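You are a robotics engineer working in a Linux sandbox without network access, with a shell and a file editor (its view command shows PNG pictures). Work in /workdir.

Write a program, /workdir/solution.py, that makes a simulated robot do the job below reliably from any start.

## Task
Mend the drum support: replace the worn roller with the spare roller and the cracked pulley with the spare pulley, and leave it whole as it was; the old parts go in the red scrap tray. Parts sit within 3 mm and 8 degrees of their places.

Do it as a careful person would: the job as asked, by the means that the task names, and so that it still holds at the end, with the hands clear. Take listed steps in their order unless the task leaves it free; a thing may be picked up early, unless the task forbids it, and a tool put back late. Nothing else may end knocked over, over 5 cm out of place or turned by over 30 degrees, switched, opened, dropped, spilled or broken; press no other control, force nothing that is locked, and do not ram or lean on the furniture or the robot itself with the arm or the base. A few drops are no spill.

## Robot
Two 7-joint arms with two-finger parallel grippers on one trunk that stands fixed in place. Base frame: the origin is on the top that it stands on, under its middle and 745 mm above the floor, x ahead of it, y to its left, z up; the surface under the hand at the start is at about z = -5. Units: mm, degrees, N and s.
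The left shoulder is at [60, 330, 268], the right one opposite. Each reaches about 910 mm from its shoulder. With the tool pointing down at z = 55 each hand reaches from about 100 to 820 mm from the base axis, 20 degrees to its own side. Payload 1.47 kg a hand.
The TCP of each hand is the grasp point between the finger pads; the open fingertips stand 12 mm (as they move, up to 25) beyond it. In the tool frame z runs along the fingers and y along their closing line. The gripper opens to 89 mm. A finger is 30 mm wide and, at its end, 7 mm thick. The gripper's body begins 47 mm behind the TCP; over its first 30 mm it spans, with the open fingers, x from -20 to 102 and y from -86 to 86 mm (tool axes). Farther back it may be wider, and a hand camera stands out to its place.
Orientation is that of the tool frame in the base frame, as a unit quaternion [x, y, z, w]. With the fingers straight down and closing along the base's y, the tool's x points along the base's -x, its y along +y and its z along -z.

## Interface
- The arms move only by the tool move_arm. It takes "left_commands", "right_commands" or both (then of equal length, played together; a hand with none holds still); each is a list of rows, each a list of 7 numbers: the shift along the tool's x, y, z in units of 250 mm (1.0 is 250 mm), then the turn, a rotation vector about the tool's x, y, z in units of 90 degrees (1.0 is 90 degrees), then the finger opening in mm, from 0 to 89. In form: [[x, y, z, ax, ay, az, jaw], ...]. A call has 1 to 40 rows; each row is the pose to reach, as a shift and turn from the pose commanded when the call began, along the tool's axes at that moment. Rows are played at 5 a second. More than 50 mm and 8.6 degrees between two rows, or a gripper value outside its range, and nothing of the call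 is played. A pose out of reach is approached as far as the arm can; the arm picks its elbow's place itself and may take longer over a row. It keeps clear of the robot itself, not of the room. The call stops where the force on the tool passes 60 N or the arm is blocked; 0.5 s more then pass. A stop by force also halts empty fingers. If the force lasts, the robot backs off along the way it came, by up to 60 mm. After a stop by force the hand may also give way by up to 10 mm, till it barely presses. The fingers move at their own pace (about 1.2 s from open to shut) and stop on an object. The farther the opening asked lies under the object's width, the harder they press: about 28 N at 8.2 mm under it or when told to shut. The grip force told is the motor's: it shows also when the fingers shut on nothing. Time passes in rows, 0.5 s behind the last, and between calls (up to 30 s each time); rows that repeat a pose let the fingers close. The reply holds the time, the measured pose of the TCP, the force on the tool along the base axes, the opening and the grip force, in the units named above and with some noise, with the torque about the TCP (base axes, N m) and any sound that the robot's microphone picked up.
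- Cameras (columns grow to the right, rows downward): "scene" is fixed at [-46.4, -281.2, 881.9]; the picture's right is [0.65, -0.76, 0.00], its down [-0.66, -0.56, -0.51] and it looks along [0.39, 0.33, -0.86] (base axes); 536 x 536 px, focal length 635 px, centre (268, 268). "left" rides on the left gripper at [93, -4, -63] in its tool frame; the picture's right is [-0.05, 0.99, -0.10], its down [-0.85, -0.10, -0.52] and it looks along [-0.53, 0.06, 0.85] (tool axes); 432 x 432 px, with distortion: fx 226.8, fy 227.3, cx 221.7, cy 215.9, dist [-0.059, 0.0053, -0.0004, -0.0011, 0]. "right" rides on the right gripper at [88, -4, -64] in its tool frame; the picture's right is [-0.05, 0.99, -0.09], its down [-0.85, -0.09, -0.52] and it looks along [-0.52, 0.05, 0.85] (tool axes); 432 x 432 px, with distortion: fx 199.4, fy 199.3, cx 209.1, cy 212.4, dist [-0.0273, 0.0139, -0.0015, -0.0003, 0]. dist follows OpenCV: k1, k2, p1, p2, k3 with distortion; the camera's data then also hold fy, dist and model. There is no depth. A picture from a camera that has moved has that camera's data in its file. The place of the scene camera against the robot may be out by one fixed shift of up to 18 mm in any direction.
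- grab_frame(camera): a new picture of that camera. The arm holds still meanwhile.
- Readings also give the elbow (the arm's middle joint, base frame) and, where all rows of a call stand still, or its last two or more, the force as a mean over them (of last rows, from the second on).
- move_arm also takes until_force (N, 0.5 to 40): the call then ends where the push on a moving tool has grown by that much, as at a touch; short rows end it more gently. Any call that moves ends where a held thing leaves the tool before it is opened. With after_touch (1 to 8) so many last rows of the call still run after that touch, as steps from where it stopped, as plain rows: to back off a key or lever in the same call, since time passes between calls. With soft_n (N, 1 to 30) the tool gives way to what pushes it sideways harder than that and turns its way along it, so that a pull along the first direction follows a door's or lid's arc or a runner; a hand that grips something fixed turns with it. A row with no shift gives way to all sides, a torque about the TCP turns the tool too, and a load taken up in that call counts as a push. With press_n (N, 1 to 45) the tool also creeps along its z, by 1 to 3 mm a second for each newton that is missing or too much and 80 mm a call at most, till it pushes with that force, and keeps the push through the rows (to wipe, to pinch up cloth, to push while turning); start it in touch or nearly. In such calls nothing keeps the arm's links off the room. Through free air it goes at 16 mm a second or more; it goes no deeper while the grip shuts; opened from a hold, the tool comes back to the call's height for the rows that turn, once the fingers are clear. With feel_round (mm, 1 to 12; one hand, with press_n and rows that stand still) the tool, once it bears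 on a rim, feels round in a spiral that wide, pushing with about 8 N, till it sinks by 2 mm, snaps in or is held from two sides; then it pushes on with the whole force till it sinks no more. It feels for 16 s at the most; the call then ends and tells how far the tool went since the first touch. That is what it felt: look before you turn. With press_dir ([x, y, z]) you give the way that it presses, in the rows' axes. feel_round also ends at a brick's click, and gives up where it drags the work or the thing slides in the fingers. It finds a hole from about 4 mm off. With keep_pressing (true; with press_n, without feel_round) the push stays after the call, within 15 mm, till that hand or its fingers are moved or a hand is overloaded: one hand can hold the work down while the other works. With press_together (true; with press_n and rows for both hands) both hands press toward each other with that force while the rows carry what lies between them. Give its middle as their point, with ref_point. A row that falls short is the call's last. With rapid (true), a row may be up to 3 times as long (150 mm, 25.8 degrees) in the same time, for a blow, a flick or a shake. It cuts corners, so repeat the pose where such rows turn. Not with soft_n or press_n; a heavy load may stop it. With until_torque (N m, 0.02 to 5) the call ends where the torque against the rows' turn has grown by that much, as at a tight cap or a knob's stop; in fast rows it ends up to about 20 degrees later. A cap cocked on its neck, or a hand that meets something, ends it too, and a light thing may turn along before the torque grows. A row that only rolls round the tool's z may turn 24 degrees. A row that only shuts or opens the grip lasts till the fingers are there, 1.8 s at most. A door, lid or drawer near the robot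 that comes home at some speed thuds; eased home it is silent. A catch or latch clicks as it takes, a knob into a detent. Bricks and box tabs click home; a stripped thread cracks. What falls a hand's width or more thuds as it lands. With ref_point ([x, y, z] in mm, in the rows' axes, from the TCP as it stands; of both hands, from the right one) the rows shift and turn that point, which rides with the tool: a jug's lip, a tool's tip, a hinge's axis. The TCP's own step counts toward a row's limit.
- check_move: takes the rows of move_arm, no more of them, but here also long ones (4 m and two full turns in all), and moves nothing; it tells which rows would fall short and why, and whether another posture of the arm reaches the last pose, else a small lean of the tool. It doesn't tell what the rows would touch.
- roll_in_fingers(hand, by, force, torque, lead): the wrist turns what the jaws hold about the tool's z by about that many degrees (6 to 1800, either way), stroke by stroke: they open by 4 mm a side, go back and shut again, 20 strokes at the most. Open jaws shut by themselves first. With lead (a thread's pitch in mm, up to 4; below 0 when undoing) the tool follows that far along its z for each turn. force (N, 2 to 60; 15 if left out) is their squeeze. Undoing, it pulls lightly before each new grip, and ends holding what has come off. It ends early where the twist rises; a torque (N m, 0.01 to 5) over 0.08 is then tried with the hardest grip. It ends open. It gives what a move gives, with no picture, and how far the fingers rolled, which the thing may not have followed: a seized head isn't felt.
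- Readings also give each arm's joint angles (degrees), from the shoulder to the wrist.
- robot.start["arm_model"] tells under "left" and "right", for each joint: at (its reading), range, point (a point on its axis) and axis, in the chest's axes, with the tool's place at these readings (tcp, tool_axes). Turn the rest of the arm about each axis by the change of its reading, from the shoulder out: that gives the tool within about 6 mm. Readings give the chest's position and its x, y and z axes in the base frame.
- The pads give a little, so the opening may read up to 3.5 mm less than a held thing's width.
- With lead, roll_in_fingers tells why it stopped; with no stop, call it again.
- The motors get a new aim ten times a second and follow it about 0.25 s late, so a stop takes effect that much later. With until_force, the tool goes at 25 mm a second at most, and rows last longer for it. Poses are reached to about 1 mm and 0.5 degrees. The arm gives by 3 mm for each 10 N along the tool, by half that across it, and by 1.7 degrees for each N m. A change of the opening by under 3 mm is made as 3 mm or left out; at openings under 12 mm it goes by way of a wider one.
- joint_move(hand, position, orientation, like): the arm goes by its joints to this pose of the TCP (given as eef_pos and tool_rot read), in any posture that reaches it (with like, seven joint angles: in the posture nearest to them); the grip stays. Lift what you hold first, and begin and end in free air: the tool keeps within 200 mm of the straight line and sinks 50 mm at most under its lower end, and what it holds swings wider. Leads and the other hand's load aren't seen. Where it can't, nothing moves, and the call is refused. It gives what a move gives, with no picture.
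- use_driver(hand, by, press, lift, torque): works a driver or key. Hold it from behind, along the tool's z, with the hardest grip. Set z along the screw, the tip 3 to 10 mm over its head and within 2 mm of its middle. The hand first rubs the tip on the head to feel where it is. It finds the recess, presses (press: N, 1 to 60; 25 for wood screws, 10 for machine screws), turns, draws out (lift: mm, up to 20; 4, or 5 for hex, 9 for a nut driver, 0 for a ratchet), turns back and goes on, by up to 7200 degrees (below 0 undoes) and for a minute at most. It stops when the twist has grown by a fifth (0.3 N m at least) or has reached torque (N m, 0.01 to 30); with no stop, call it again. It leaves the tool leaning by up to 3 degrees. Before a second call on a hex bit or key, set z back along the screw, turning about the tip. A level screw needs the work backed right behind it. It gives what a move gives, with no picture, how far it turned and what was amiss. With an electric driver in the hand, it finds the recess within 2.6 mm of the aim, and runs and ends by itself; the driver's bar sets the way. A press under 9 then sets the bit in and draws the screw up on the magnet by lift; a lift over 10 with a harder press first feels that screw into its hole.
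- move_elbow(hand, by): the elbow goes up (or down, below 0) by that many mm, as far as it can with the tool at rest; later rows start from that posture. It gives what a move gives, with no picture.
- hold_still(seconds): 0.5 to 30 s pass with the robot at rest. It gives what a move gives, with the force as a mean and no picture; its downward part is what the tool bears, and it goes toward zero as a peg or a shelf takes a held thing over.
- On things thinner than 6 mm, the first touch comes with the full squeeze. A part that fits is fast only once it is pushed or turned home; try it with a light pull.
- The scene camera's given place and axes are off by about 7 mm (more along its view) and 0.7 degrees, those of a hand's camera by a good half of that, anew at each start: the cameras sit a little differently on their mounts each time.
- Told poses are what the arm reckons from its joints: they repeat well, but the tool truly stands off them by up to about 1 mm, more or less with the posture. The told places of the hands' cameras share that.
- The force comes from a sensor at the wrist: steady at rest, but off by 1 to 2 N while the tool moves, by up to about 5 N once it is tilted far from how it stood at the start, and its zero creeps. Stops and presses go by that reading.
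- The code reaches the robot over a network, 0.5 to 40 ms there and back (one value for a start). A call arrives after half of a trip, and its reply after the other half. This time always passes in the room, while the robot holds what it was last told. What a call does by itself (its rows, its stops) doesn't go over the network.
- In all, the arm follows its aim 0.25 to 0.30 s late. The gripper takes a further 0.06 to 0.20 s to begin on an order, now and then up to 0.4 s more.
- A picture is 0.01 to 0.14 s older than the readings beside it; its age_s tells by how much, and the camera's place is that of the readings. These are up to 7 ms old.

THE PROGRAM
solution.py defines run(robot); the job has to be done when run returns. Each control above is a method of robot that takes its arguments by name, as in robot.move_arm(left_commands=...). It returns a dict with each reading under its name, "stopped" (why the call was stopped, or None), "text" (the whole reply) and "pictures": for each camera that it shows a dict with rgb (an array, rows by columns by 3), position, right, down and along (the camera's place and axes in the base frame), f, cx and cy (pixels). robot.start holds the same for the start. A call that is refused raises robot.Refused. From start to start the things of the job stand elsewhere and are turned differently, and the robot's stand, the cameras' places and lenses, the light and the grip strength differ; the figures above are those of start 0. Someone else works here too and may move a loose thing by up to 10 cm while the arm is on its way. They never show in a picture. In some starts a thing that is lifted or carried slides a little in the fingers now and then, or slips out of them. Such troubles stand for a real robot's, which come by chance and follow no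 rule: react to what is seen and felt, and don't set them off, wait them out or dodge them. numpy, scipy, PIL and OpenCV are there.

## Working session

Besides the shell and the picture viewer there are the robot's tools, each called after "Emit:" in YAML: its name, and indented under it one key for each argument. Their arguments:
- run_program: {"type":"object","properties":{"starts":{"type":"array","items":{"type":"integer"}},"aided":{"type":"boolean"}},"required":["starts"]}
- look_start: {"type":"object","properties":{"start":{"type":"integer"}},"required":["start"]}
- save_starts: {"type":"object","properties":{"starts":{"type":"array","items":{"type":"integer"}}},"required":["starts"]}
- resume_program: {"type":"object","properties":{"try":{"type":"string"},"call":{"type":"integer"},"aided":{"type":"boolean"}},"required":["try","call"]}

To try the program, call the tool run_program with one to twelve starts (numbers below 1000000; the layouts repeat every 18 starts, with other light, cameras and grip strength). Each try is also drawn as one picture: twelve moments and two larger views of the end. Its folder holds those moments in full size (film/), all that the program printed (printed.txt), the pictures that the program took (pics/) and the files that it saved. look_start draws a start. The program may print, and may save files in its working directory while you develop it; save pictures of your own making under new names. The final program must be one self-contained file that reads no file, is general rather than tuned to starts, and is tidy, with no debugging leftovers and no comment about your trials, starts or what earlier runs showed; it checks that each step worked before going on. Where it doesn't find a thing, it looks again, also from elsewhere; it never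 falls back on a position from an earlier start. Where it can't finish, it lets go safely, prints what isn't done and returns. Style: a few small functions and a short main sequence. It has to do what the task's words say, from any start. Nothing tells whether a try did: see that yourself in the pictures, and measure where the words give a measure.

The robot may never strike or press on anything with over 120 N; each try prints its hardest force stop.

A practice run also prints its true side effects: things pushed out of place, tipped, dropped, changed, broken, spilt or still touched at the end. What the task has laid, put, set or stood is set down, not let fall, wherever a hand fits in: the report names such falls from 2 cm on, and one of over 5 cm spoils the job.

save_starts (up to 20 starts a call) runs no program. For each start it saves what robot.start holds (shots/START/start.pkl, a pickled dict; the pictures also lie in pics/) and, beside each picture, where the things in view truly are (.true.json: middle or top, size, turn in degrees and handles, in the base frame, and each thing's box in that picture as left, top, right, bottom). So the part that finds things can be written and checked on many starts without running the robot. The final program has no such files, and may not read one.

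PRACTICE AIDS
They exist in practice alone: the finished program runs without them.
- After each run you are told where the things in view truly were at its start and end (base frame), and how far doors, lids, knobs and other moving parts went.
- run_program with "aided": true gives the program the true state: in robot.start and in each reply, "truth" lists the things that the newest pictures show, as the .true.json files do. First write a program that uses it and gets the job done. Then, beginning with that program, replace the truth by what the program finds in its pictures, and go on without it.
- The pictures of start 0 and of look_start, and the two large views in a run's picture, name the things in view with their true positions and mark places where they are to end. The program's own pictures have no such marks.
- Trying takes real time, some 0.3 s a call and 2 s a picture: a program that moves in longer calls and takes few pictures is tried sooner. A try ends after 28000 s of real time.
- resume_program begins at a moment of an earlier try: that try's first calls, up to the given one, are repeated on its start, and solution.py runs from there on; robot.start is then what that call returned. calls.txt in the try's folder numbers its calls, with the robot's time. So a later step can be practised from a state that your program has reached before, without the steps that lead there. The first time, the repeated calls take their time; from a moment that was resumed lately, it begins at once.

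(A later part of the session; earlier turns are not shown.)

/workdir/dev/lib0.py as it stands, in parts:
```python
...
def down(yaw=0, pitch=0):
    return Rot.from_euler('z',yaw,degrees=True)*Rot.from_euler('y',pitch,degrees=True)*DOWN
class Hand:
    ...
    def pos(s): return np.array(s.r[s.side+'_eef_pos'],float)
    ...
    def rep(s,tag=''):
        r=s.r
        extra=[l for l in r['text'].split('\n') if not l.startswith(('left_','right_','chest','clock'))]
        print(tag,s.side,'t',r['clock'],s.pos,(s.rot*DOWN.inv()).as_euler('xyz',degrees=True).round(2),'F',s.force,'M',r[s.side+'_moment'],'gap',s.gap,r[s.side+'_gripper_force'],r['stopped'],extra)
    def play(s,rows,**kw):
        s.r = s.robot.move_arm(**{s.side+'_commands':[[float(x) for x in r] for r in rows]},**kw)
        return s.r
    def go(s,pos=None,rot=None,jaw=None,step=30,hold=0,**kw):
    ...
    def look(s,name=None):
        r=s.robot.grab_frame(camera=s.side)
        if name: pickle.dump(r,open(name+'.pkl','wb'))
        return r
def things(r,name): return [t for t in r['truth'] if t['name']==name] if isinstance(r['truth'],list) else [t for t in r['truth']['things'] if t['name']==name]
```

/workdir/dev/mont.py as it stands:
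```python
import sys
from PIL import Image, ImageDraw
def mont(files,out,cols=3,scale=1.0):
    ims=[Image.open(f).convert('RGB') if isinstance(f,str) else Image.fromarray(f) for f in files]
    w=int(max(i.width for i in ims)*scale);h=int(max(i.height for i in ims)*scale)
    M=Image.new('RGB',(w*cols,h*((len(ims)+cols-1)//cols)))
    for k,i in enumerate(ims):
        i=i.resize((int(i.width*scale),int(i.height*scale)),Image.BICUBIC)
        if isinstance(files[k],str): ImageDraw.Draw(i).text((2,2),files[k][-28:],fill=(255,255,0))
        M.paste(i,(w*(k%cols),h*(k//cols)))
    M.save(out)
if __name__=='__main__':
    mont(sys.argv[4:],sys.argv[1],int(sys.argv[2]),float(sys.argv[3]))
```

View /workdir/tmp/a.png

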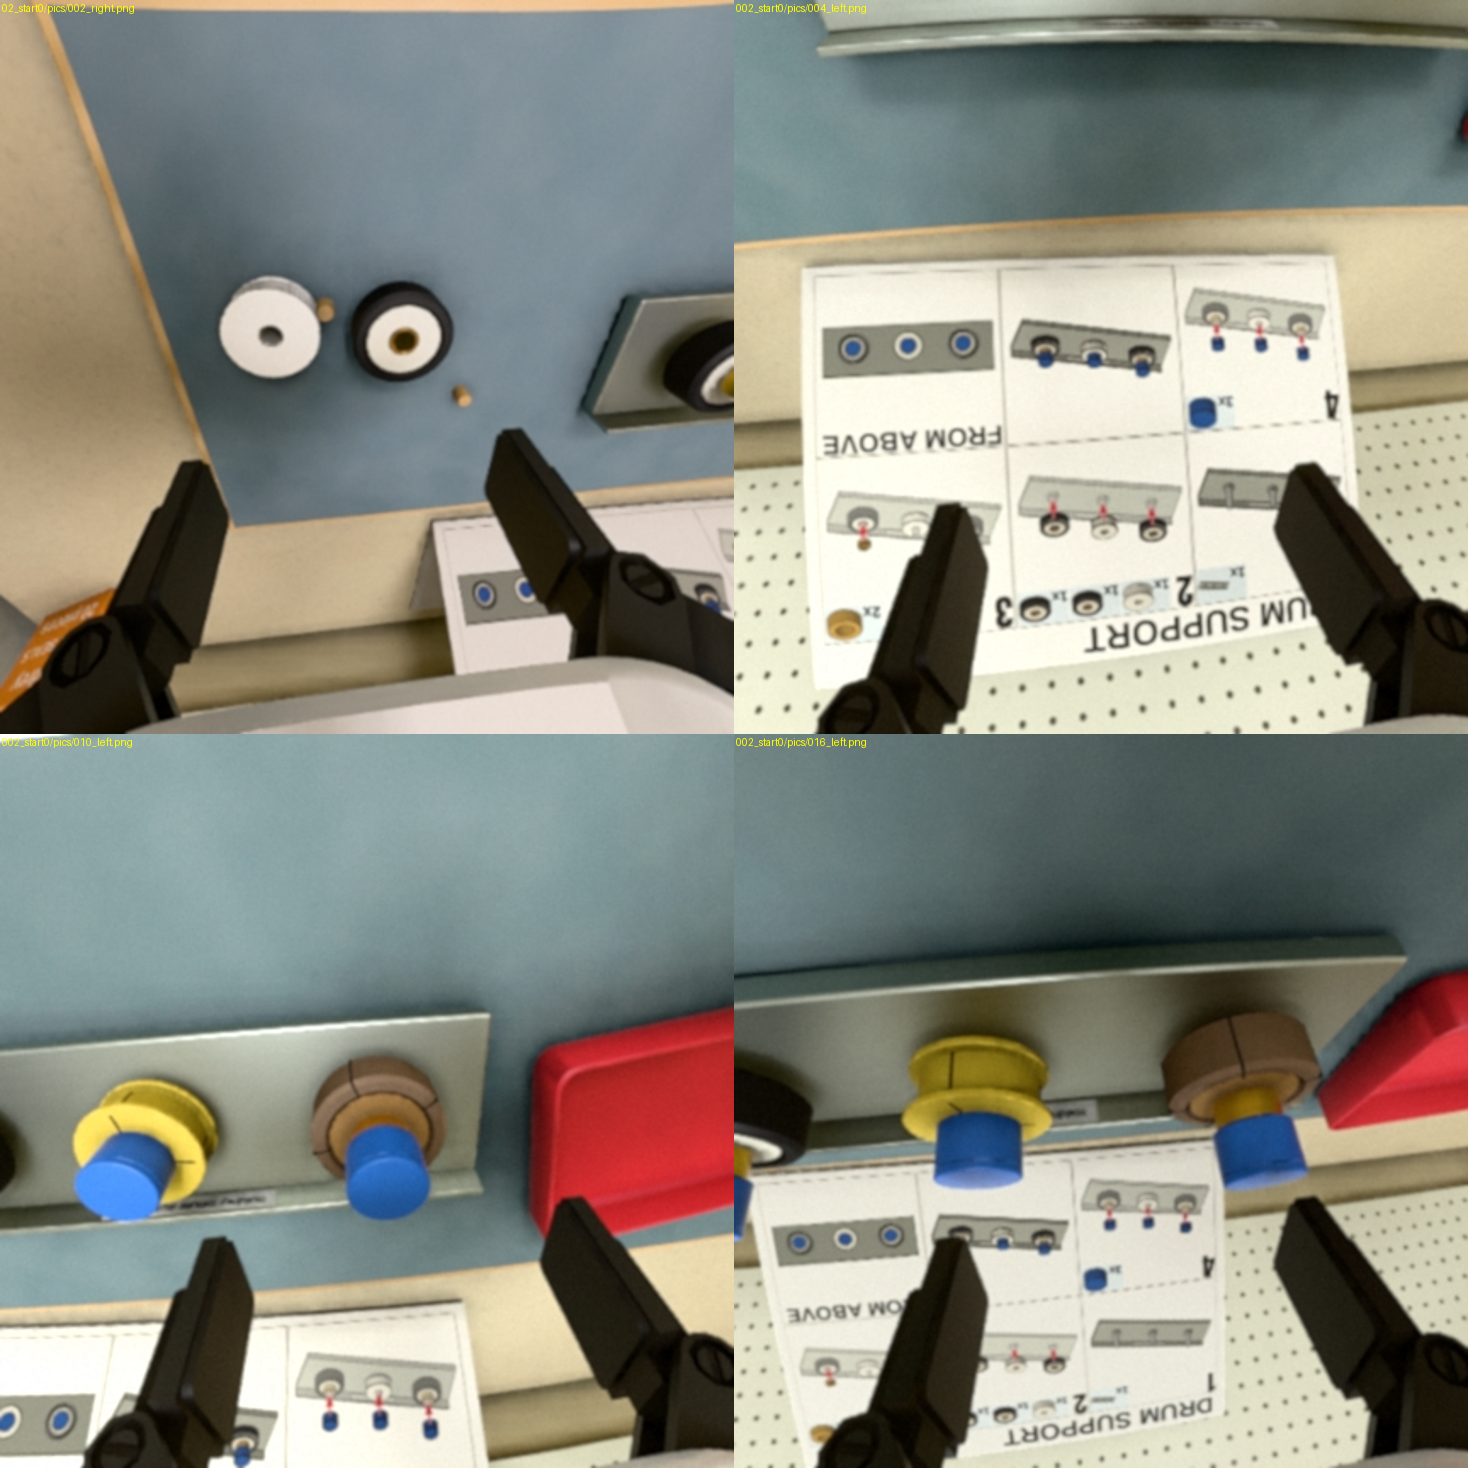

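```bash
cd /workdir; python3 - <<'EOF'
s=open('dev/lib0.py').read()
s=s.replace("""if not l.startswith(('left_','right_','chest','clock'))]""","""if not l.startswith(('left_','right_','chest','clock','left joints','right joints'))]""")
s=s.replace("""r[s.side+'_gripper_force'],r['stopped'],extra)""","""r[s.side+'_gripper_force'],[e.replace("; the commanded pose now lies on the row's line, as far along as the tool got","") for e in extra])""")
s=s.replace("print(tag,s.side,'t',r['clock'],","print(tag,s.side[0],")
s+='''
np.set_printoptions(suppress=True,precision=2)
def tip(gap): return np.interp(gap,[0,20,30,40,50,60,75,89],[24.3,24.9,24.6,24,22.6,21,17.1,12.1])
'''
open('dev/lib0.py','w').write(s)
EOF
cat dev/lib0.py > solution.py; cat >> solution.py <<'EOF'
def run(robot):
    L,R=Hand(robot,'left'),Hand(robot,'right')
    g=lambda n:things(robot.start,n)[0]
    w=np.array(g('worn roller')['centre']);p=np.array(g('cracked pulley')['centre'])
    sr=np.array(g('spare roller')['centre']);sp=np.array(g('spare pulley')['centre'])
    tray=np.array(g('red scrap tray')['centre'])
    zb=3.7
    R.go([380,-300,250],down())
    def at(H,xy,z,**k):
        H.go([xy[0],xy[1],z],down(),**k)
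    def truth(H,n,names=('drum support','retaining cap','thrust collar')):
        r=H.look(n);print('   ',[(t['name'][:9],t['centre'],t['tilt']) for t in r['truth'] if t['name'] in names])
    def take(H,xy,ztip,d,tag):
        z=ztip+tip(d)
        at(H,xy,150,jaw=d+16);at(H,xy,z+25);H.look(tag+'_0');at(H,xy,z,step=10);at(H,xy,z);H.rep(tag+' at');H.look(tag+'_1')
        H.play([[0,0,0,0,0,0,d-10]]*2);H.jaw=d-10;H.rep(tag+' shut');H.look(tag+'_2')
    def put(H,xy,z,tag,d):
        at(H,xy,150);H.look(tag+'_3');at(H,xy,z+10);at(H,xy,z-10,step=2,until_force=4);H.rep(tag+' put')
        H.play([[0,0,0,0,0,0,d+10]]*2);H.jaw=d+10;at(H,xy,z+40);H.look(tag+'_4');at(H,xy,150)
    take(L,w,60,30,'cap1')
    for k in range(12):
        L.play([[0,0,-1.5/250,0,0,0,L.jaw]]);L.rep('pull')
        if k%4==3: truth(L,None)
    at(L,w,150);truth(L,'cap1_up')
    put(L,w+[-110,0,0],zb+2+tip(30),'cap1',30)
    take(L,w,48.5,25,'col');at(L,w,150,step=10);L.rep('up')
    put(L,w+[-110,80,0],zb+1.5+tip(25),'col',25)
    take(L,w,29,57,'rol');at(L,w,150,step=10);L.rep('up')
    put(L,tray+[0,40,0],7+4+tip(57),'rol',57)
    take(L,p,49,30,'cap2')
    for k in range(12):
        L.play([[0,0,-1.5/250,0,0,0,L.jaw]]);L.rep('pull')
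    at(L,p,150);truth(L,'cap2_up')
    put(L,p+[-110,0,0],zb+2+tip(30),'cap2',30)
    take(L,p,26,51,'pul');at(L,p,150,step=10);L.rep('up')
    put(L,tray+[0,-40,0],7+1+tip(51),'pul',51)
    at(L,w,150,jaw=89);at(L,w,100);L.look('b0');at(L,p,100);L.look('b1')
    L.go(w+[-20,-50,70],down(0,-35));L.look('b2')
    L.go([380,300,250],down())
EOF
```

```text
(no output)
```

Emit:
run_program:
  starts: [0]
  aided: true

```text
start 0: the program ran to its end; ended at 117 s after 123 calls; force stops 0; side effects: none; picture: runs/003_start0/film.png
truly, at the start (base frame, mm): spare roller middle [328.0, -233.0, 14.0], turned -16.0 degrees; support roller middle [359.0, -35.0, 36.0], turned -91.0 degrees; spare pulley middle [318.0, -305.0, 14.0], turned -28.0 degrees; thrust collar middle [361.0, 163.0, 52.0], turned -91.0 degrees; thrust collar middle [359.0, -35.0, 52.0], turned -91.0 degrees; retaining cap middle [361.0, 163.0, 68.0], turned -91.0 degrees; retaining cap middle [359.0, -35.0, 68.0], turned -91.0 degrees; retaining cap middle [360.0, 64.0, 57.0], turned -91.0 degrees; worn roller middle [361.0, 163.0, 36.0], turned -91.0 degrees; cracked pulley middle [360.0, 64.0, 36.0], turned -91.0 degrees; scrap top [396.0, 343.0, 7.0], turned 98.0 degrees; red scrap tray middle [396.0, 343.0, 18.0], turned 98.0 degrees; drum support middle [366.0, 64.0, 38.0], turned -91.0 degrees; roller kit board middle [358.0, 50.0, 5.0], turned -91.0 degrees; leaflet middle [654.0, 11.0, 127.0], turned -94.0 degrees
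truly, at the end (base frame, mm): spare roller middle [328.0, -233.0, 14.0], turned -16.0 degrees; support roller middle [359.0, -35.0, 36.0], turned -91.0 degrees; spare pulley middle [318.0, -305.0, 14.0], turned -28.0 degrees; thrust collar middle [252.0, 243.0, 9.0], turned -90.0 degrees; thrust collar middle [359.0, -35.0, 52.0], turned -91.0 degrees; retaining cap middle [250.0, 162.0, 13.0], turned -91.0 degrees; retaining cap middle [359.0, -35.0, 68.0], turned -91.0 degrees; retaining cap middle [249.0, 64.0, 13.0], turned -91.0 degrees; worn roller middle [396.0, 383.0, 18.0], turned -91.0 degrees; cracked pulley middle [397.0, 302.0, 18.0], turned -91.0 degrees; scrap top [396.0, 343.0, 7.0], turned 98.0 degrees; red scrap tray middle [396.0, 343.0, 18.0], turned 98.0 degrees; drum support middle [366.0, 64.0, 38.0], turned -91.0 degrees; roller kit board middle [358.0, 50.0, 5.0], turned -91.0 degrees; hose seal box middle [651.0, -547.0, 30.0], turned -65.0 degrees; leaflet middle [654.0, 11.0, 127.0], turned -94.0 degrees
ped in row 7 (left hand): the force on the tool changed by as much as was asked']
cap2 at l [359.5  63.9  74. ] [-0.11  0.11 -0.  ] F [ 0.  -0.1  0.1] M [0.02, -0.01, 0.01] gap 46.5 0.1 []
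cap2 shut l [360.4  64.5  74.1] [-0.11  0.    0.  ] F [ 0.3 -0.5  0.1] M [0.01, -0.01, 0.0] gap 29.7 23.1 []
pull l [360.4  64.5  74.1] [-0.11  0.    0.  ] F [ 1.  -1.1 -2.7] M [0.0, -0.03, 0.01] gap 29.7 23.5 []
pull l [360.4  64.3  77.3] [-0.23  0.11 -0.  ] F [-0.2  0.   0. ] M [0.0, -0.03, 0.0] gap 29.7 23.1 ['heard: pop']
pull l [360.4  64.1  78.2] [-0.23  0.    0.  ] F [-0.4  0.1  0. ] M [-0.01, -0.05, 0.01] gap 29.7 23.4 []
pull l [360.4  64.4  80. ] [-0.23  0.    0.  ] F [-0.1  0.2  0. ] M [-0.03, -0.01, 0.01] gap 29.7 23.9 []
pull l [360.7  64.1  81.1] [-0.11  0.    0.  ] F [-0.1  0.2  0.2] M [-0.03, -0.02, 0.01] gap 29.7 23.7 []
pull l [360.4  64.1  83. ] [-0.11  0.11 -0.  ] F [-0.1  0.3  0.1] M [-0.03, 0.0, 0.01] gap 29.7 23.0 []
pull l [360.6  64.3  84.2] [-0.11  0.11 -0.  ] F [-0.3  0.  -0.1] M [0.01, -0.05, 0.0] gap 29.7 22.9 []
pull l [360.4  64.   86.3] [-0.23  0.11 -0.  ] F [-0.1  0.   0. ] M [0.01, -0.02, 0.0] gap 29.7 23.4 []
pull l [360.6  64.1  87.2] [-0.23  0.11 -0.  ] F [ 0.   0.  -0.1] M [0.01, -0.01, 0.01] gap 29.7 23.3 []
pull l [360.6  64.   89.1] [-0.23  0.    0.  ] F [ 0.  -0.1 -0.1] M [0.01, 0.0, 0.0] gap 29.7 23.5 []
pull l [360.8  63.9  90.3] [-0.11  0.    0.  ] F [ 0.2 -0.1  0. ] M [0.01, 0.04, 0.01] gap 29.7 23.6 []
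pull l [360.5  64.   91.7] [-0.11  0.    0.  ] F [0.1 0.  0. ] M [0.0, 0.01, -0.01] gap 29.7 23.6 []
    [('thrust co', [252.0, 243.0, 9.0], 0), ('thrust co', [359.0, -35.0, 52.0], 0), ('retaining', [250.0, 162.0, 13.0], 0), ('retaining', [359.0, -35.0, 68.0], 0), ('retaining', [359.0, 64.0, 133.0], 0), ('drum supp', [366.0, 64.0, 38.0], 0)]
cap2 put l [249.2  64.2  30.2] [ 0.   -0.23  0.  ] F [-0.2  0.3  0.7] M [0.01, -0.03, 0.01] gap 29.7 23.5 ['stopped in row 8 (left hand): the force on the tool changed by as much as was asked']
pul at l [359.8  63.3  48.1] [-0.   -0.11  0.23] F [-0.1  0.3  0.1] M [-0.03, -0.01, 0.01] gap 66.9 0.1 []
pul shut l [359.9  63.8  48. ] [ 0.23 -0.12  0.23] F [0.  2.5 0.6] M [0.03, -0.02, 0.01] gap 51.3 27.1 []
up l [359.7  64.7 150.5] [ 0.11 -0.    0.23] F [ 0.   0.  -0.4] M [0.01, 0.0, 0.0] gap 51.3 27.5 []
pul put l [396.4 302.6  30.1] [-0.12 -0.46  0.12] F [-0.1  0.4  0.5] M [0.03, 0.0, 0.01] gap 51.3 26.8 ['stopped in row 7 (left hand): the force on the tool changed by as much as was asked']
```

```bash
cd /workdir; cut -c1-250 runs/003_start0/printed.txt | head -48; ls runs/003_start0/pics/*.png | xargs -n1 basename | tr '\n' ' '
```

```text
cap1 at l [361.4 162.6  84.3] [-0.12  0.11 -0.46] F [-0.1 -0.1  0.1] M [0.02, -0.01, 0.0] gap 46.5 0.0 []
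cap1 shut l [361.6 163.1  84.7] [-0.34 -0.23 -0.34] F [0.6 2.6 1.1] M [0.04, -0.03, 0.01] gap 29.7 26.1 []
pull l [361.6 163.1  84.7] [-0.34 -0.34 -0.34] F [ 3.1  1.8 -2.9] M [0.05, -0.07, 0.0] gap 29.7 25.2 []
pull l [361.1 162.8  87.6] [-0.46 -0.35 -0.46] F [1.4 1.5 0.1] M [0.02, -0.05, 0.0] gap 29.7 26.1 ['heard: pop']
pull l [361.  162.8  88.4] [-0.46 -0.23 -0.46] F [-0.1  0.3  0. ] M [-0.03, -0.02, 0.0] gap 29.7 25.7 []
pull l [361.3 162.8  91. ] [-0.57 -0.23 -0.46] F [-0.2  0.3 -0.1] M [-0.04, -0.02, 0.0] gap 29.7 26.1 []
    [('thrust co', [361.0, 163.0, 52.0], 0), ('thrust co', [359.0, -35.0, 52.0], 0), ('retaining', [361.0, 162.0, 75.0], 0), ('retaining', [359.0, -35.0, 68.0], 0), ('retaining', [360.0, 64.0, 57.0], 0), ('drum supp', [366.0, 64.0, 38.0], 0)]
pull l [361.  162.7  92.1] [-0.46 -0.23 -0.46] F [-0.3  0.2 -0.1] M [-0.03, -0.05, 0.0] gap 29.7 25.9 []
pull l [360.9 162.9  93.8] [-0.46 -0.23 -0.46] F [-0.1  0.1  0.2] M [-0.02, 0.0, 0.01] gap 29.7 25.6 []
pull l [361.3 162.9  95.1] [-0.46 -0.23 -0.46] F [-0.2 -0.1  0.1] M [0.03, -0.03, 0.01] gap 29.7 25.4 []
pull l [361.  162.6  96.9] [-0.46 -0.23 -0.46] F [-0.1  0.2 -0.1] M [0.0, -0.03, 0.0] gap 29.7 26.1 []
    [('thrust co', [361.0, 163.0, 52.0], 0), ('thrust co', [359.0, -35.0, 52.0], 0), ('retaining', [361.0, 162.0, 80.0], 0), ('retaining', [359.0, -35.0, 68.0], 0), ('retaining', [360.0, 64.0, 57.0], 0), ('drum supp', [366.0, 64.0, 38.0], 0)]
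pull l [361.1 162.7  97.9] [-0.46 -0.23 -0.46] F [-0.2  0.   0.1] M [0.0, -0.03, 0.0] gap 29.7 25.6 []
pull l [361.1 162.7 100. ] [-0.46 -0.23 -0.46] F [-0.2  0.  -0.1] M [0.01, -0.02, 0.01] gap 29.7 25.3 []
pull l [361.3 162.5 100.8] [-0.46 -0.23 -0.46] F [-0.1  0.  -0.1] M [0.0, -0.02, 0.0] gap 29.7 25.6 []
pull l [361.3 162.5 102.8] [-0.57 -0.23 -0.46] F [-0.3 -0.1  0.1] M [0.02, -0.03, 0.0] gap 29.7 25.2 []
    [('thrust co', [361.0, 163.0, 52.0], 0), ('thrust co', [359.0, -35.0, 52.0], 0), ('retaining', [361.0, 162.0, 86.0], 0), ('retaining', [359.0, -35.0, 68.0], 0), ('retaining', [360.0, 64.0, 57.0], 0), ('drum supp', [366.0, 64.0, 38.0], 0)]
    [('thrust co', [361.0, 163.0, 52.0], 0), ('thrust co', [359.0, -35.0, 52.0], 0), ('retaining', [360.0, 163.0, 134.0], 1), ('retaining', [359.0, -35.0, 68.0], 0), ('retaining', [360.0, 64.0, 57.0], 0), ('drum supp', [366.0, 64.0, 38.0], 0)]
cap1 put l [250.9 162.7  30. ] [-0.23  0.34 -0.34] F [-0.1 -0.3  0. ] M [0.05, -0.02, 0.0] gap 29.7 25.8 ['stopped in row 7 (left hand): the force on the tool changed by as much as was asked']
col at l [360.8 163.3  73. ] [-0.23 -0.12 -0.46] F [-0.2  0.   0.2] M [0.02, -0.04, 0.02] gap 39.6 0.1 []
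col shut l [361.  163.1  73.1] [ 0.23  0.34 -0.46] F [-0.3  0.2  0.1] M [-0.02, -0.03, 0.01] gap 24.9 24.7 []
up l [360.5 162.8 150.9] [-0.11 -0.23  0.  ] F [-0.1 -0.2 -0.4] M [0.04, -0.01, 0.0] gap 24.9 25.2 []
col put l [251.  242.6  29.6] [0.11 0.   0.  ] F [-0.4 -0.1  0. ] M [0.01, -0.06, 0.01] gap 24.9 25.2 ['stopped in row 8 (left hand): the force on the tool changed by as much as was asked']
rol at l [361.3 162.6  50.9] [-0.11 -0.11  0.23] F [ 0.  -0.5  0.1] M [0.06, 0.0, 0.0] gap 72.9 0.0 []
rol shut l [361.3 162.5  51. ] [-0.11 -0.11  0.23] F [-0.2  0.   0.6] M [0.05, -0.01, 0.01] gap 57.3 26.9 []
up l [360.8 164.1 149.8] [-0.    0.46 -0.34] F [-0.3  0.1 -0.4] M [0.0, -0.04, 0.01] gap 57.3 27.0 []
rol put l [396.3 382.7  32.9] [ 0.23 -0.23 -0.  ] F [-0.4  0.3  0.6] M [0.04, -0.05, 0.01] gap 57.3 26.8 ['stopped in row 7 (left hand): the force on the tool changed by as much as was asked']
cap2 at l [359.5  63.9  74. ] [-0.11  0.11 -0.  ] F [ 0.  -0.1  0.1] M [0.02, -0.01, 0.01] gap 46.5 0.1 []
cap2 shut l [360.4  64.5  74.1] [-0.11  0.    0.  ] F [ 0.3 -0.5  0.1] M [0.01, -0.01, 0.0] gap 29.7 23.1 []
pull l [360.4  64.5  74.1] [-0.11  0.    0.  ] F [ 1.  -1.1 -2.7] M [0.0, -0.03, 0.01] gap 29.7 23.5 []
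pull l [360.4  64.3  77.3] [-0.23  0.11 -0.  ] F [-0.2  0.   0. ] M [0.0, -0.03, 0.0] gap 29.7 23.1 ['heard: pop']
pull l [360.4  64.1  78.2] [-0.23  0.    0.  ] F [-0.4  0.1  0. ] M [-0.01, -0.05, 0.01] gap 29.7 23.4 []
pull l [360.4  64.4  80. ] [-0.23  0.    0.  ] F [-0.1  0.2  0. ] M [-0.03, -0.01, 0.01] gap 29.7 23.9 []
pull l [360.7  64.1  81.1] [-0.11  0.    0.  ] F [-0.1  0.2  0.2] M [-0.03, -0.02, 0.01] gap 29.7 23.7 []
pull l [360.4  64.1  83. ] [-0.11  0.11 -0.  ] F [-0.1  0.3  0.1] M [-0.03, 0.0, 0.01] gap 29.7 23.0 []
pull l [360.6  64.3  84.2] [-0.11  0.11 -0.  ] F [-0.3  0.  -0.1] M [0.01, -0.05, 0.0] gap 29.7 22.9 []
pull l [360.4  64.   86.3] [-0.23  0.11 -0.  ] F [-0.1  0.   0. ] M [0.01, -0.02, 0.0] gap 29.7 23.4 []
pull l [360.6  64.1  87.2] [-0.23  0.11 -0.  ] F [ 0.   0.  -0.1] M [0.01, -0.01, 0.01] gap 29.7 23.3 []
pull l [360.6  64.   89.1] [-0.23  0.    0.  ] F [ 0.  -0.1 -0.1] M [0.01, 0.0, 0.0] gap 29.7 23.5 []
pull l [360.8  63.9  90.3] [-0.11  0.    0.  ] F [ 0.2 -0.1  0. ] M [0.01, 0.04, 0.01] gap 29.7 23.6 []
pull l [360.5  64.   91.7] [-0.11  0.    0.  ] F [0.1 0.  0. ] M [0.0, 0.01, -0.01] gap 29.7 23.6 []
    [('thrust co', [252.0, 243.0, 9.0], 0), ('thrust co', [359.0, -35.0, 52.0], 0), ('retaining', [250.0, 162.0, 13.0], 0), ('retaining', [359.0, -35.0, 68.0], 0), ('retaining', [359.0, 64.0, 133.0], 0), ('drum supp', [366.0, 64.0, 38.0], 0)]
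cap2 put l [249.2  64.2  30.2] [ 0.   -0.23  0.  ] F [-0.2  0.3  0.7] M [0.01, -0.03, 0.01] gap 29.7 23.5 ['stopped in row 8 (left hand): the force on the tool changed by as much as was asked']
pul at l [359.8  63.3  48.1] [-0.   -0.11  0.23] F [-0.1  0.3  0.1] M [-0.03, -0.01, 0.01] gap 66.9 0.1 []
pul shut l [359.9  63.8  48. ] [ 0.23 -0.12  0.23] F [0.  2.5 0.6] M [0.03, -0.02, 0.01] gap 51.3 27.1 []
up l [359.7  64.7 150.5] [ 0.11 -0.    0.23] F [ 0.   0.  -0.4] M [0.01, 0.0, 0.0] gap 51.3 27.5 []
pul put l [396.4 302.6  30.1] [-0.12 -0.46  0.12] F [-0.1  0.4  0.5] M [0.03, 0.0, 0.01] gap 51.3 26.8 ['stopped in row 7 (left hand): the force on the tool changed by as much as was asked']
000_left.png 000_right.png 000_scene.png 004_left.png 008_left.png 010_left.png 016_left.png 021_left.png 027_left.png 029_left.png 031_left.png 037_left.png 042_left.png 045_left.png 047_left.png 051_left.png 057_left.png 062_left.png 065_left.png 068_left.png 071_left.png 077_left.png 083_left.png 086_left.png 088_left.png 104_left.png 106_left.png 112_left.png 117_left.png 120_left.png 123_left.png 127_left.png 133_left.png 137_left.png 140_left.png 142_left.png 
```

```bash
cd /workdir; P=runs/003_start0/pics; python3 dev/mont.py tmp/a.png 3 1.15 $P/{029,031,037,047,051,057,062,071,133,137,140,142}_left.png
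```

```text
(no output)
```

View /workdir/tmp/a.png

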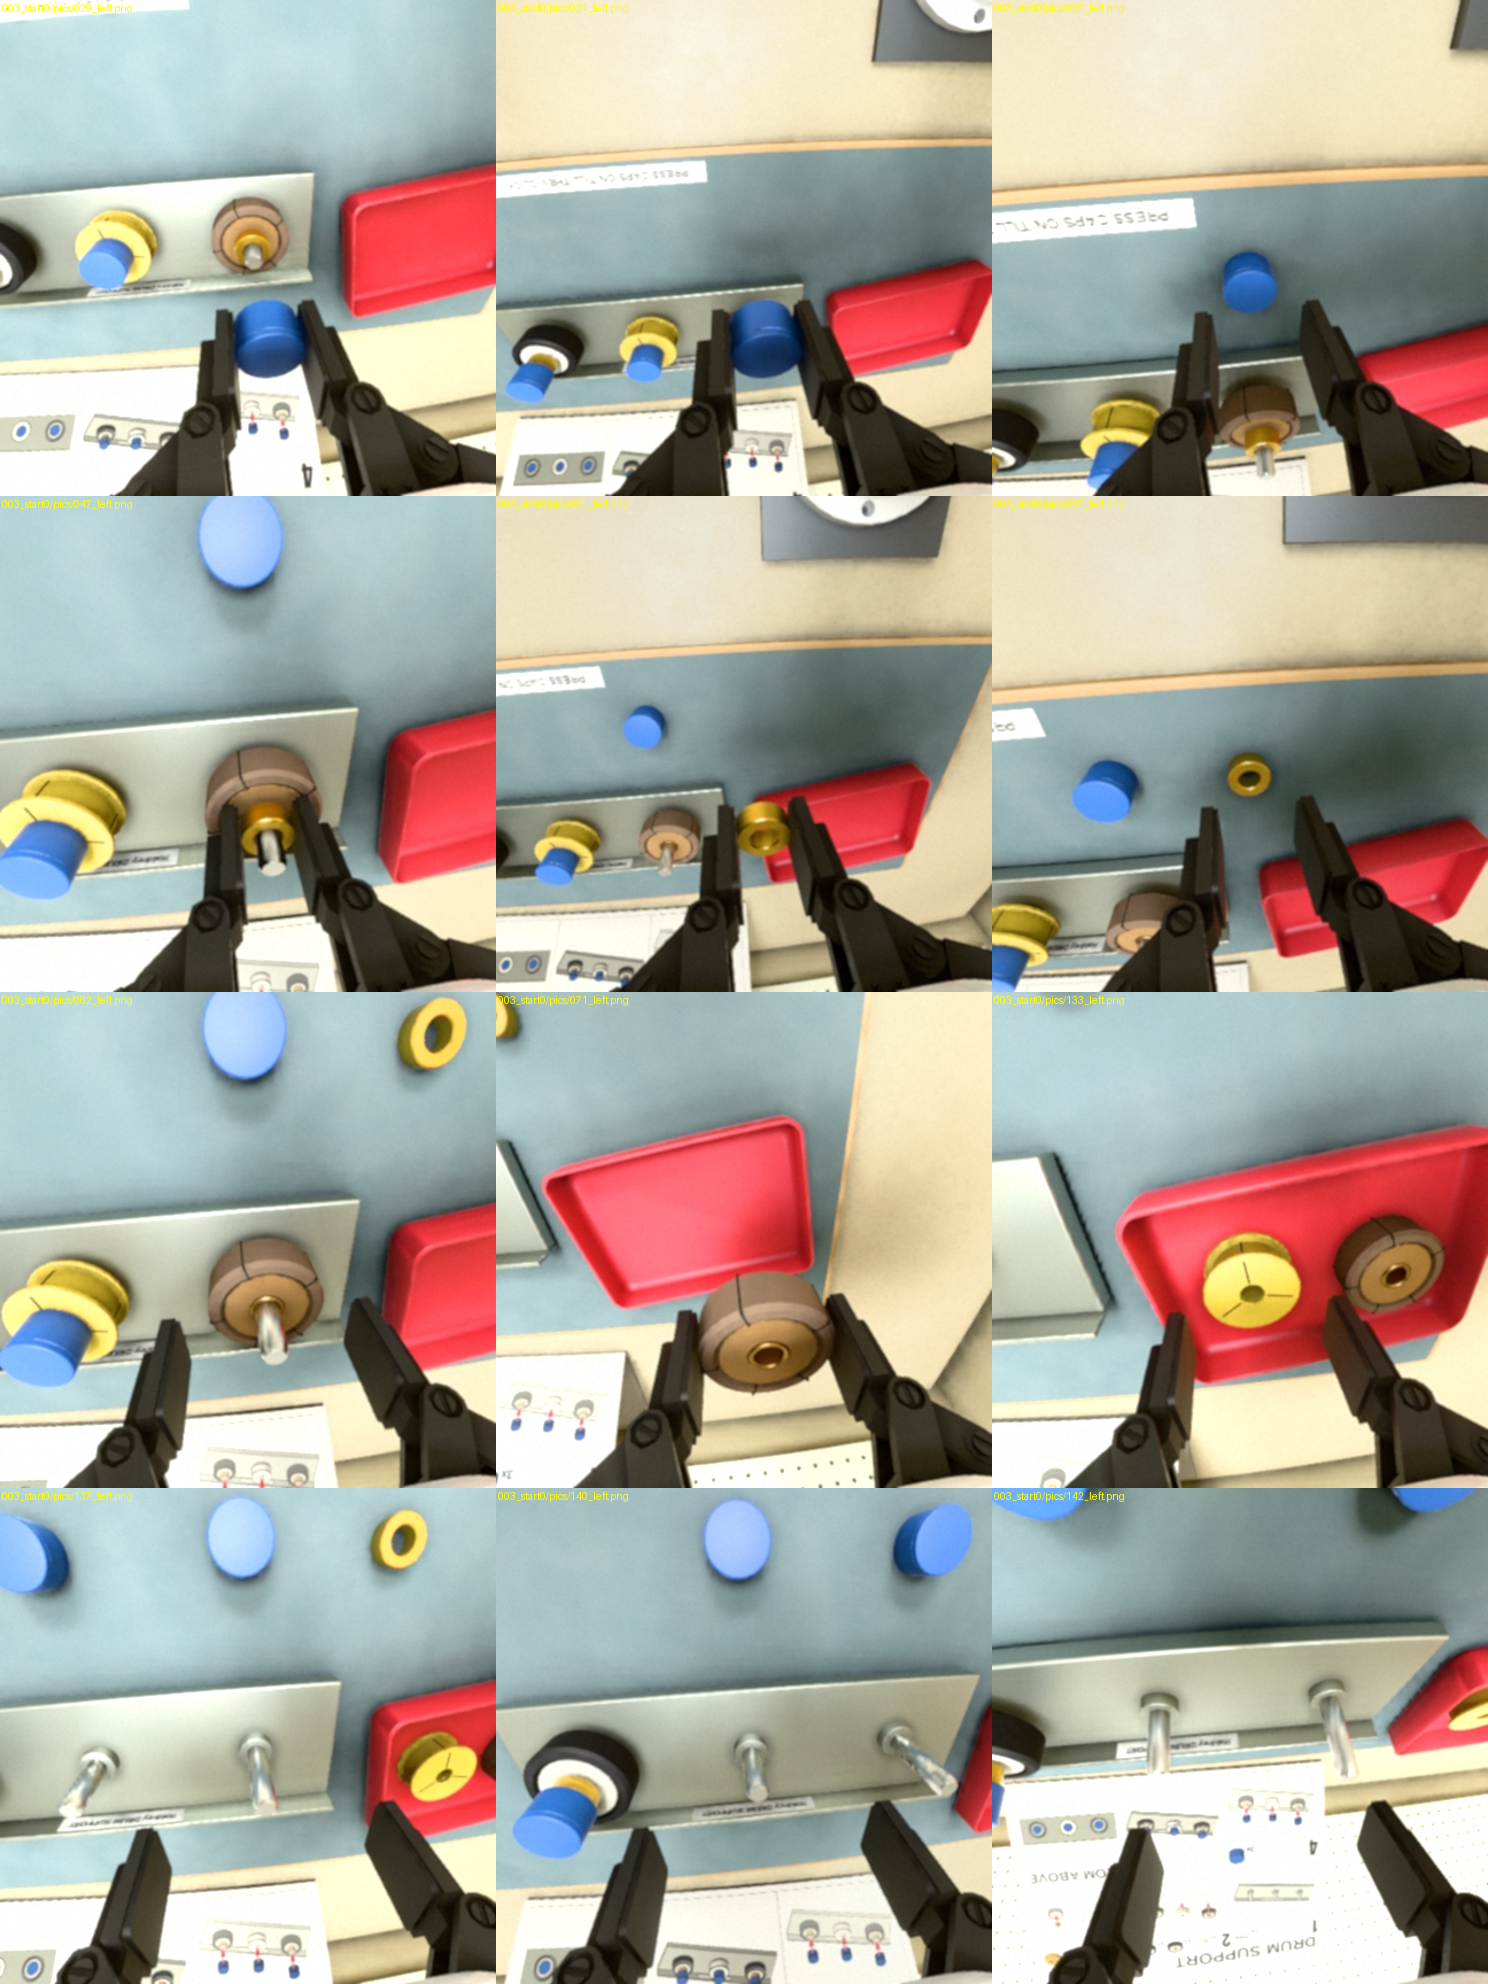

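```bash
cd /workdir; tail -3 runs/003_start0/calls.txt; cat dev/lib0.py > solution.py; cat >> solution.py <<'EOF'
def run(robot):
    L,R=Hand(robot,'left'),Hand(robot,'right')
    w=np.array([361.2,162.8,36]);p=np.array([360,64.2,36]);sr=np.array([328,-233,14.]);sp=np.array([318,-305,14.])
    zb=3.7
    def at(H,xy,z,**k):
        H.go([xy[0],xy[1],z],down(),**k)
    def truth(H,n,names=('drum support','retaining cap','thrust collar','spare roller','spare pulley')):
        r=H.look(n);print('   ',[(t['name'][:9],t['centre'],t['tilt']) for t in r['truth'] if t['name'] in names and t['centre'][1]>0])
    def take(H,xy,ztip,d,tag):
        z=ztip+tip(d)
        at(H,xy,150,jaw=d+12);at(H,xy,z+35);H.look(tag+'_0');at(H,xy,z,step=10);at(H,xy,z);H.rep(tag+' at')
        H.play([[0,0,0,0,0,0,d-10]]*2);H.jaw=d-10;H.rep(tag+' shut');at(H,xy,150);H.look(tag+'_2')
    def probe(H,xy,z,tag,offs):
        at(H,xy,150);at(H,xy,z+15);H.look(tag+'_3')
        for o in offs:
            q=xy[:2]+o
            at(H,q,z+4);at(H,q,z+4);p0=H.pos;at(H,q,z-7,step=1,until_force=3)
            print(tag,o,(p0[:2]-xy[:2]),'->',H.pos[:2]-xy[:2],round(H.pos[2]-z,1),H.force,H.r[H.side+'_moment'],bool(H.r['stopped']))
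            at(H,H.pos,z+4,step=4)
    def rel(H,d):
        H.play([[0,0,0,0,0,0,d+10]]*2);H.jaw=d+10;at(H,H.pos,150)
    L.go([330,420,250],down())
    offs=[(x,0) for x in (-4,-3,-2,-1,0,1,2,3,4)]+[(0,y) for y in (-3,-2,-1,1,2,3)]
    take(R,sr,zb+3,57,'sr');probe(R,w,73+3+tip(57),'sr',offs)
    at(R,w,73+7+tip(57));at(R,w,30,step=2,until_force=5);R.rep('seated');rel(R,57);truth(R,None)
    take(R,sp,zb+13,51,'sp');probe(R,p,62+13+tip(51),'sp',offs[1:8])
    at(R,p,62+17+tip(51));at(R,p,40,step=2,until_force=5);R.rep('seated');rel(R,51);truth(R,None)
    R.go([380,-300,250],down())
    take(L,[252,243],zb+1.5,25,'col');probe(L,w,73+1.5+tip(25),'col',offs[:9])
    at(L,w,73+6+tip(25));at(L,w,60,step=2,until_force=5);L.rep('seated');rel(L,25);truth(L,None)
    take(L,[250,162],zb+2,30,'cap');probe(L,w,73+2+tip(30),'cap',offs[:9])
    at(L,w,73+6+tip(30));at(L,w,70,step=1,until_force=3);L.rep('touch')
    for k in range(10):
        L.play([[0,0,1/250,0,0,0,L.jaw]]);L.rep('push')
    rel(L,30);truth(L,None)
    # is the support loose?
    at(L,w,150,jaw=70);at(L,w,29+tip(57));L.play([[0,0,0,0,0,0,47]]*2);L.jaw=47
    for k in range(8):
        L.play([[-0.7/250,0,0,0,0,0,L.jaw]]);L.rep('side')
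    truth(L,None)
    rel(L,57)
EOF
```

```text
121 114.5 s move_arm
122 114.6 s grab_frame
123 116.9 s move_arm
```

Emit:
resume_program:
  try: "003_start0"
  call: 123
  aided: true

```text
start 0: the program ran to its end; ended at 393 s after 250 calls; force stops 0; side effects: none; picture: runs/004_start0/film.png
truly, at the start (base frame, mm): spare roller middle [328.0, -233.0, 14.0], turned -16.0 degrees; support roller middle [359.0, -35.0, 36.0], turned -91.0 degrees; spare pulley middle [318.0, -305.0, 14.0], turned -28.0 degrees; thrust collar middle [361.0, 163.0, 52.0], turned -91.0 degrees; thrust collar middle [359.0, -35.0, 52.0], turned -91.0 degrees; retaining cap middle [361.0, 163.0, 68.0], turned -91.0 degrees; retaining cap middle [359.0, -35.0, 68.0], turned -91.0 degrees; retaining cap middle [360.0, 64.0, 57.0], turned -91.0 degrees; worn roller middle [361.0, 163.0, 36.0], turned -91.0 degrees; cracked pulley middle [360.0, 64.0, 36.0], turned -91.0 degrees; scrap top [396.0, 343.0, 7.0], turned 98.0 degrees; red scrap tray middle [396.0, 343.0, 18.0], turned 98.0 degrees; drum support middle [366.0, 64.0, 38.0], turned -91.0 degrees; roller kit board middle [358.0, 50.0, 5.0], turned -91.0 degrees; leaflet middle [654.0, 11.0, 127.0], turned -94.0 degrees
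truly, at the end (base frame, mm): spare roller middle [362.0, 163.0, 36.0], turned -17.0 degrees; support roller middle [359.0, -35.0, 36.0], turned -91.0 degrees; spare pulley middle [360.0, 64.0, 36.0], turned -28.0 degrees; thrust collar middle [362.0, 163.0, 52.0], turned -90.0 degrees; thrust collar middle [359.0, -35.0, 52.0], turned -91.0 degrees; retaining cap middle [361.0, 163.0, 68.0], turned -91.0 degrees; retaining cap middle [359.0, -35.0, 68.0], turned -91.0 degrees; retaining cap middle [249.0, 64.0, 13.0], turned -91.0 degrees; worn roller middle [396.0, 383.0, 18.0], turned -91.0 degrees; cracked pulley middle [397.0, 302.0, 18.0], turned -91.0 degrees; drum support middle [366.0, 64.0, 38.0], turned -91.0 degrees; roller kit board middle [358.0, 50.0, 5.0], turned -91.0 degrees; red scrap tray middle [396.0, 343.0, 18.0], turned 98.0 degrees; leaflet middle [654.0, 11.0, 127.0], turned -94.0 degrees; hose seal box middle [651.0, -547.0, 30.0], turned -65.0 degrees
 0.4  0.9] M [-0.02, -0.04, 0.0] gap 29.7 24.5 ['stopped in row 19 (left hand): the force on the tool changed by as much as was asked']
push l [361.3 162.8  86.8] [-0.11 -0.11  0.  ] F [-1.3  1.   3.3] M [0.01, -0.06, 0.01] gap 29.7 24.7 []
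push l [361.4 162.8  86.7] [-0.11 -0.11  0.  ] F [-2.5  1.8  6.3] M [0.02, -0.02, 0.01] gap 29.7 25.0 []
push l [361.6 162.8  86.7] [-0.11 -0.11 -0.11] F [-3.8  2.6  9.4] M [0.05, 0.01, 0.0] gap 29.7 24.5 []
push l [361.6 162.8  86.6] [-0.11 -0.   -0.11] F [-5.4  3.5 12.6] M [0.06, 0.05, 0.01] gap 29.7 24.9 []
push l [361.8 162.9  86.5] [-0.11 -0.   -0.11] F [-6.6  4.2 15.3] M [0.08, 0.07, 0.01] gap 29.7 25.5 []
push l [361.2 163.1  85.6] [ 0.   -0.11 -0.11] F [-8.   4.9 15.9] M [0.03, 0.0, 0.0] gap 29.7 25.1 ['heard: snap']
push l [361.2 163.1  85.7] [-0.23  0.    0.  ] F [-8.2  5.6 18.8] M [0.04, 0.05, 0.04] gap 29.7 25.1 []
push l [361.3 163.1  85.7] [-0.23  0.    0.  ] F [-10.4   6.4  22.3] M [0.0, 0.03, 0.04] gap 29.7 24.2 []
push l [361.3 163.1  85.6] [-0.23  0.    0.  ] F [-11.5   7.5  25.2] M [0.02, 0.11, 0.04] gap 29.7 25.0 []
push l [361.4 163.   85.6] [-0.11  0.    0.  ] F [-12.3   7.9  28. ] M [0.09, 0.15, 0.03] gap 29.7 25.0 []
    [('spare rol', [361.0, 163.0, 36.0], 0), ('spare pul', [360.0, 64.0, 36.0], 0), ('thrust co', [361.0, 163.0, 52.0], 0), ('retaining', [361.0, 163.0, 68.0], 0), ('retaining', [249.0, 64.0, 13.0], 0), ('drum supp', [366.0, 64.0, 38.0], 0)]
side l [361.3 162.5  50.4] [0.   0.23 0.11] F [-1.9  1.6  1.2] M [0.06, -0.01, 0.02] gap 57.3 25.9 []
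side l [361.5 162.5  50.4] [0.   0.34 0.  ] F [-3.9  1.2  2. ] M [0.06, 0.06, 0.03] gap 57.3 26.8 []
side l [361.6 162.6  50.4] [0.11 0.34 0.  ] F [-4.5  1.1  2.2] M [0.06, 0.04, 0.03] gap 57.3 26.8 []
side l [361.7 162.6  50.4] [0.11 0.57 0.  ] F [-7.5  1.7  4.1] M [0.08, 0.12, 0.04] gap 57.3 26.9 []
side l [361.8 162.8  50.6] [0.11 0.46 0.  ] F [-8.1  1.8  4.6] M [0.08, 0.06, 0.04] gap 57.3 26.7 []
side l [361.8 162.8  50.6] [0.23 0.46 0.  ] F [-13.2   3.1   8.7] M [0.06, -0.02, 0.02] gap 57.3 26.9 []
side l [361.9 162.8  50.6] [0.11 0.46 0.  ] F [-12.9   3.    8.3] M [0.05, 0.0, 0.02] gap 57.3 26.5 []
side l [362.  162.9  50.6] [ 0.11  0.57 -0.11] F [-14.6   1.7   8.8] M [0.04, 0.0, 0.03] gap 57.3 26.4 []
    [('spare rol', [362.0, 163.0, 36.0], 1), ('spare pul', [360.0, 64.0, 36.0], 0), ('thrust co', [362.0, 163.0, 53.0], 1), ('retaining', [361.0, 163.0, 68.0], 0), ('retaining', [249.0, 64.0, 13.0], 0), ('drum supp', [366.0, 64.0, 38.0], 0)]
```

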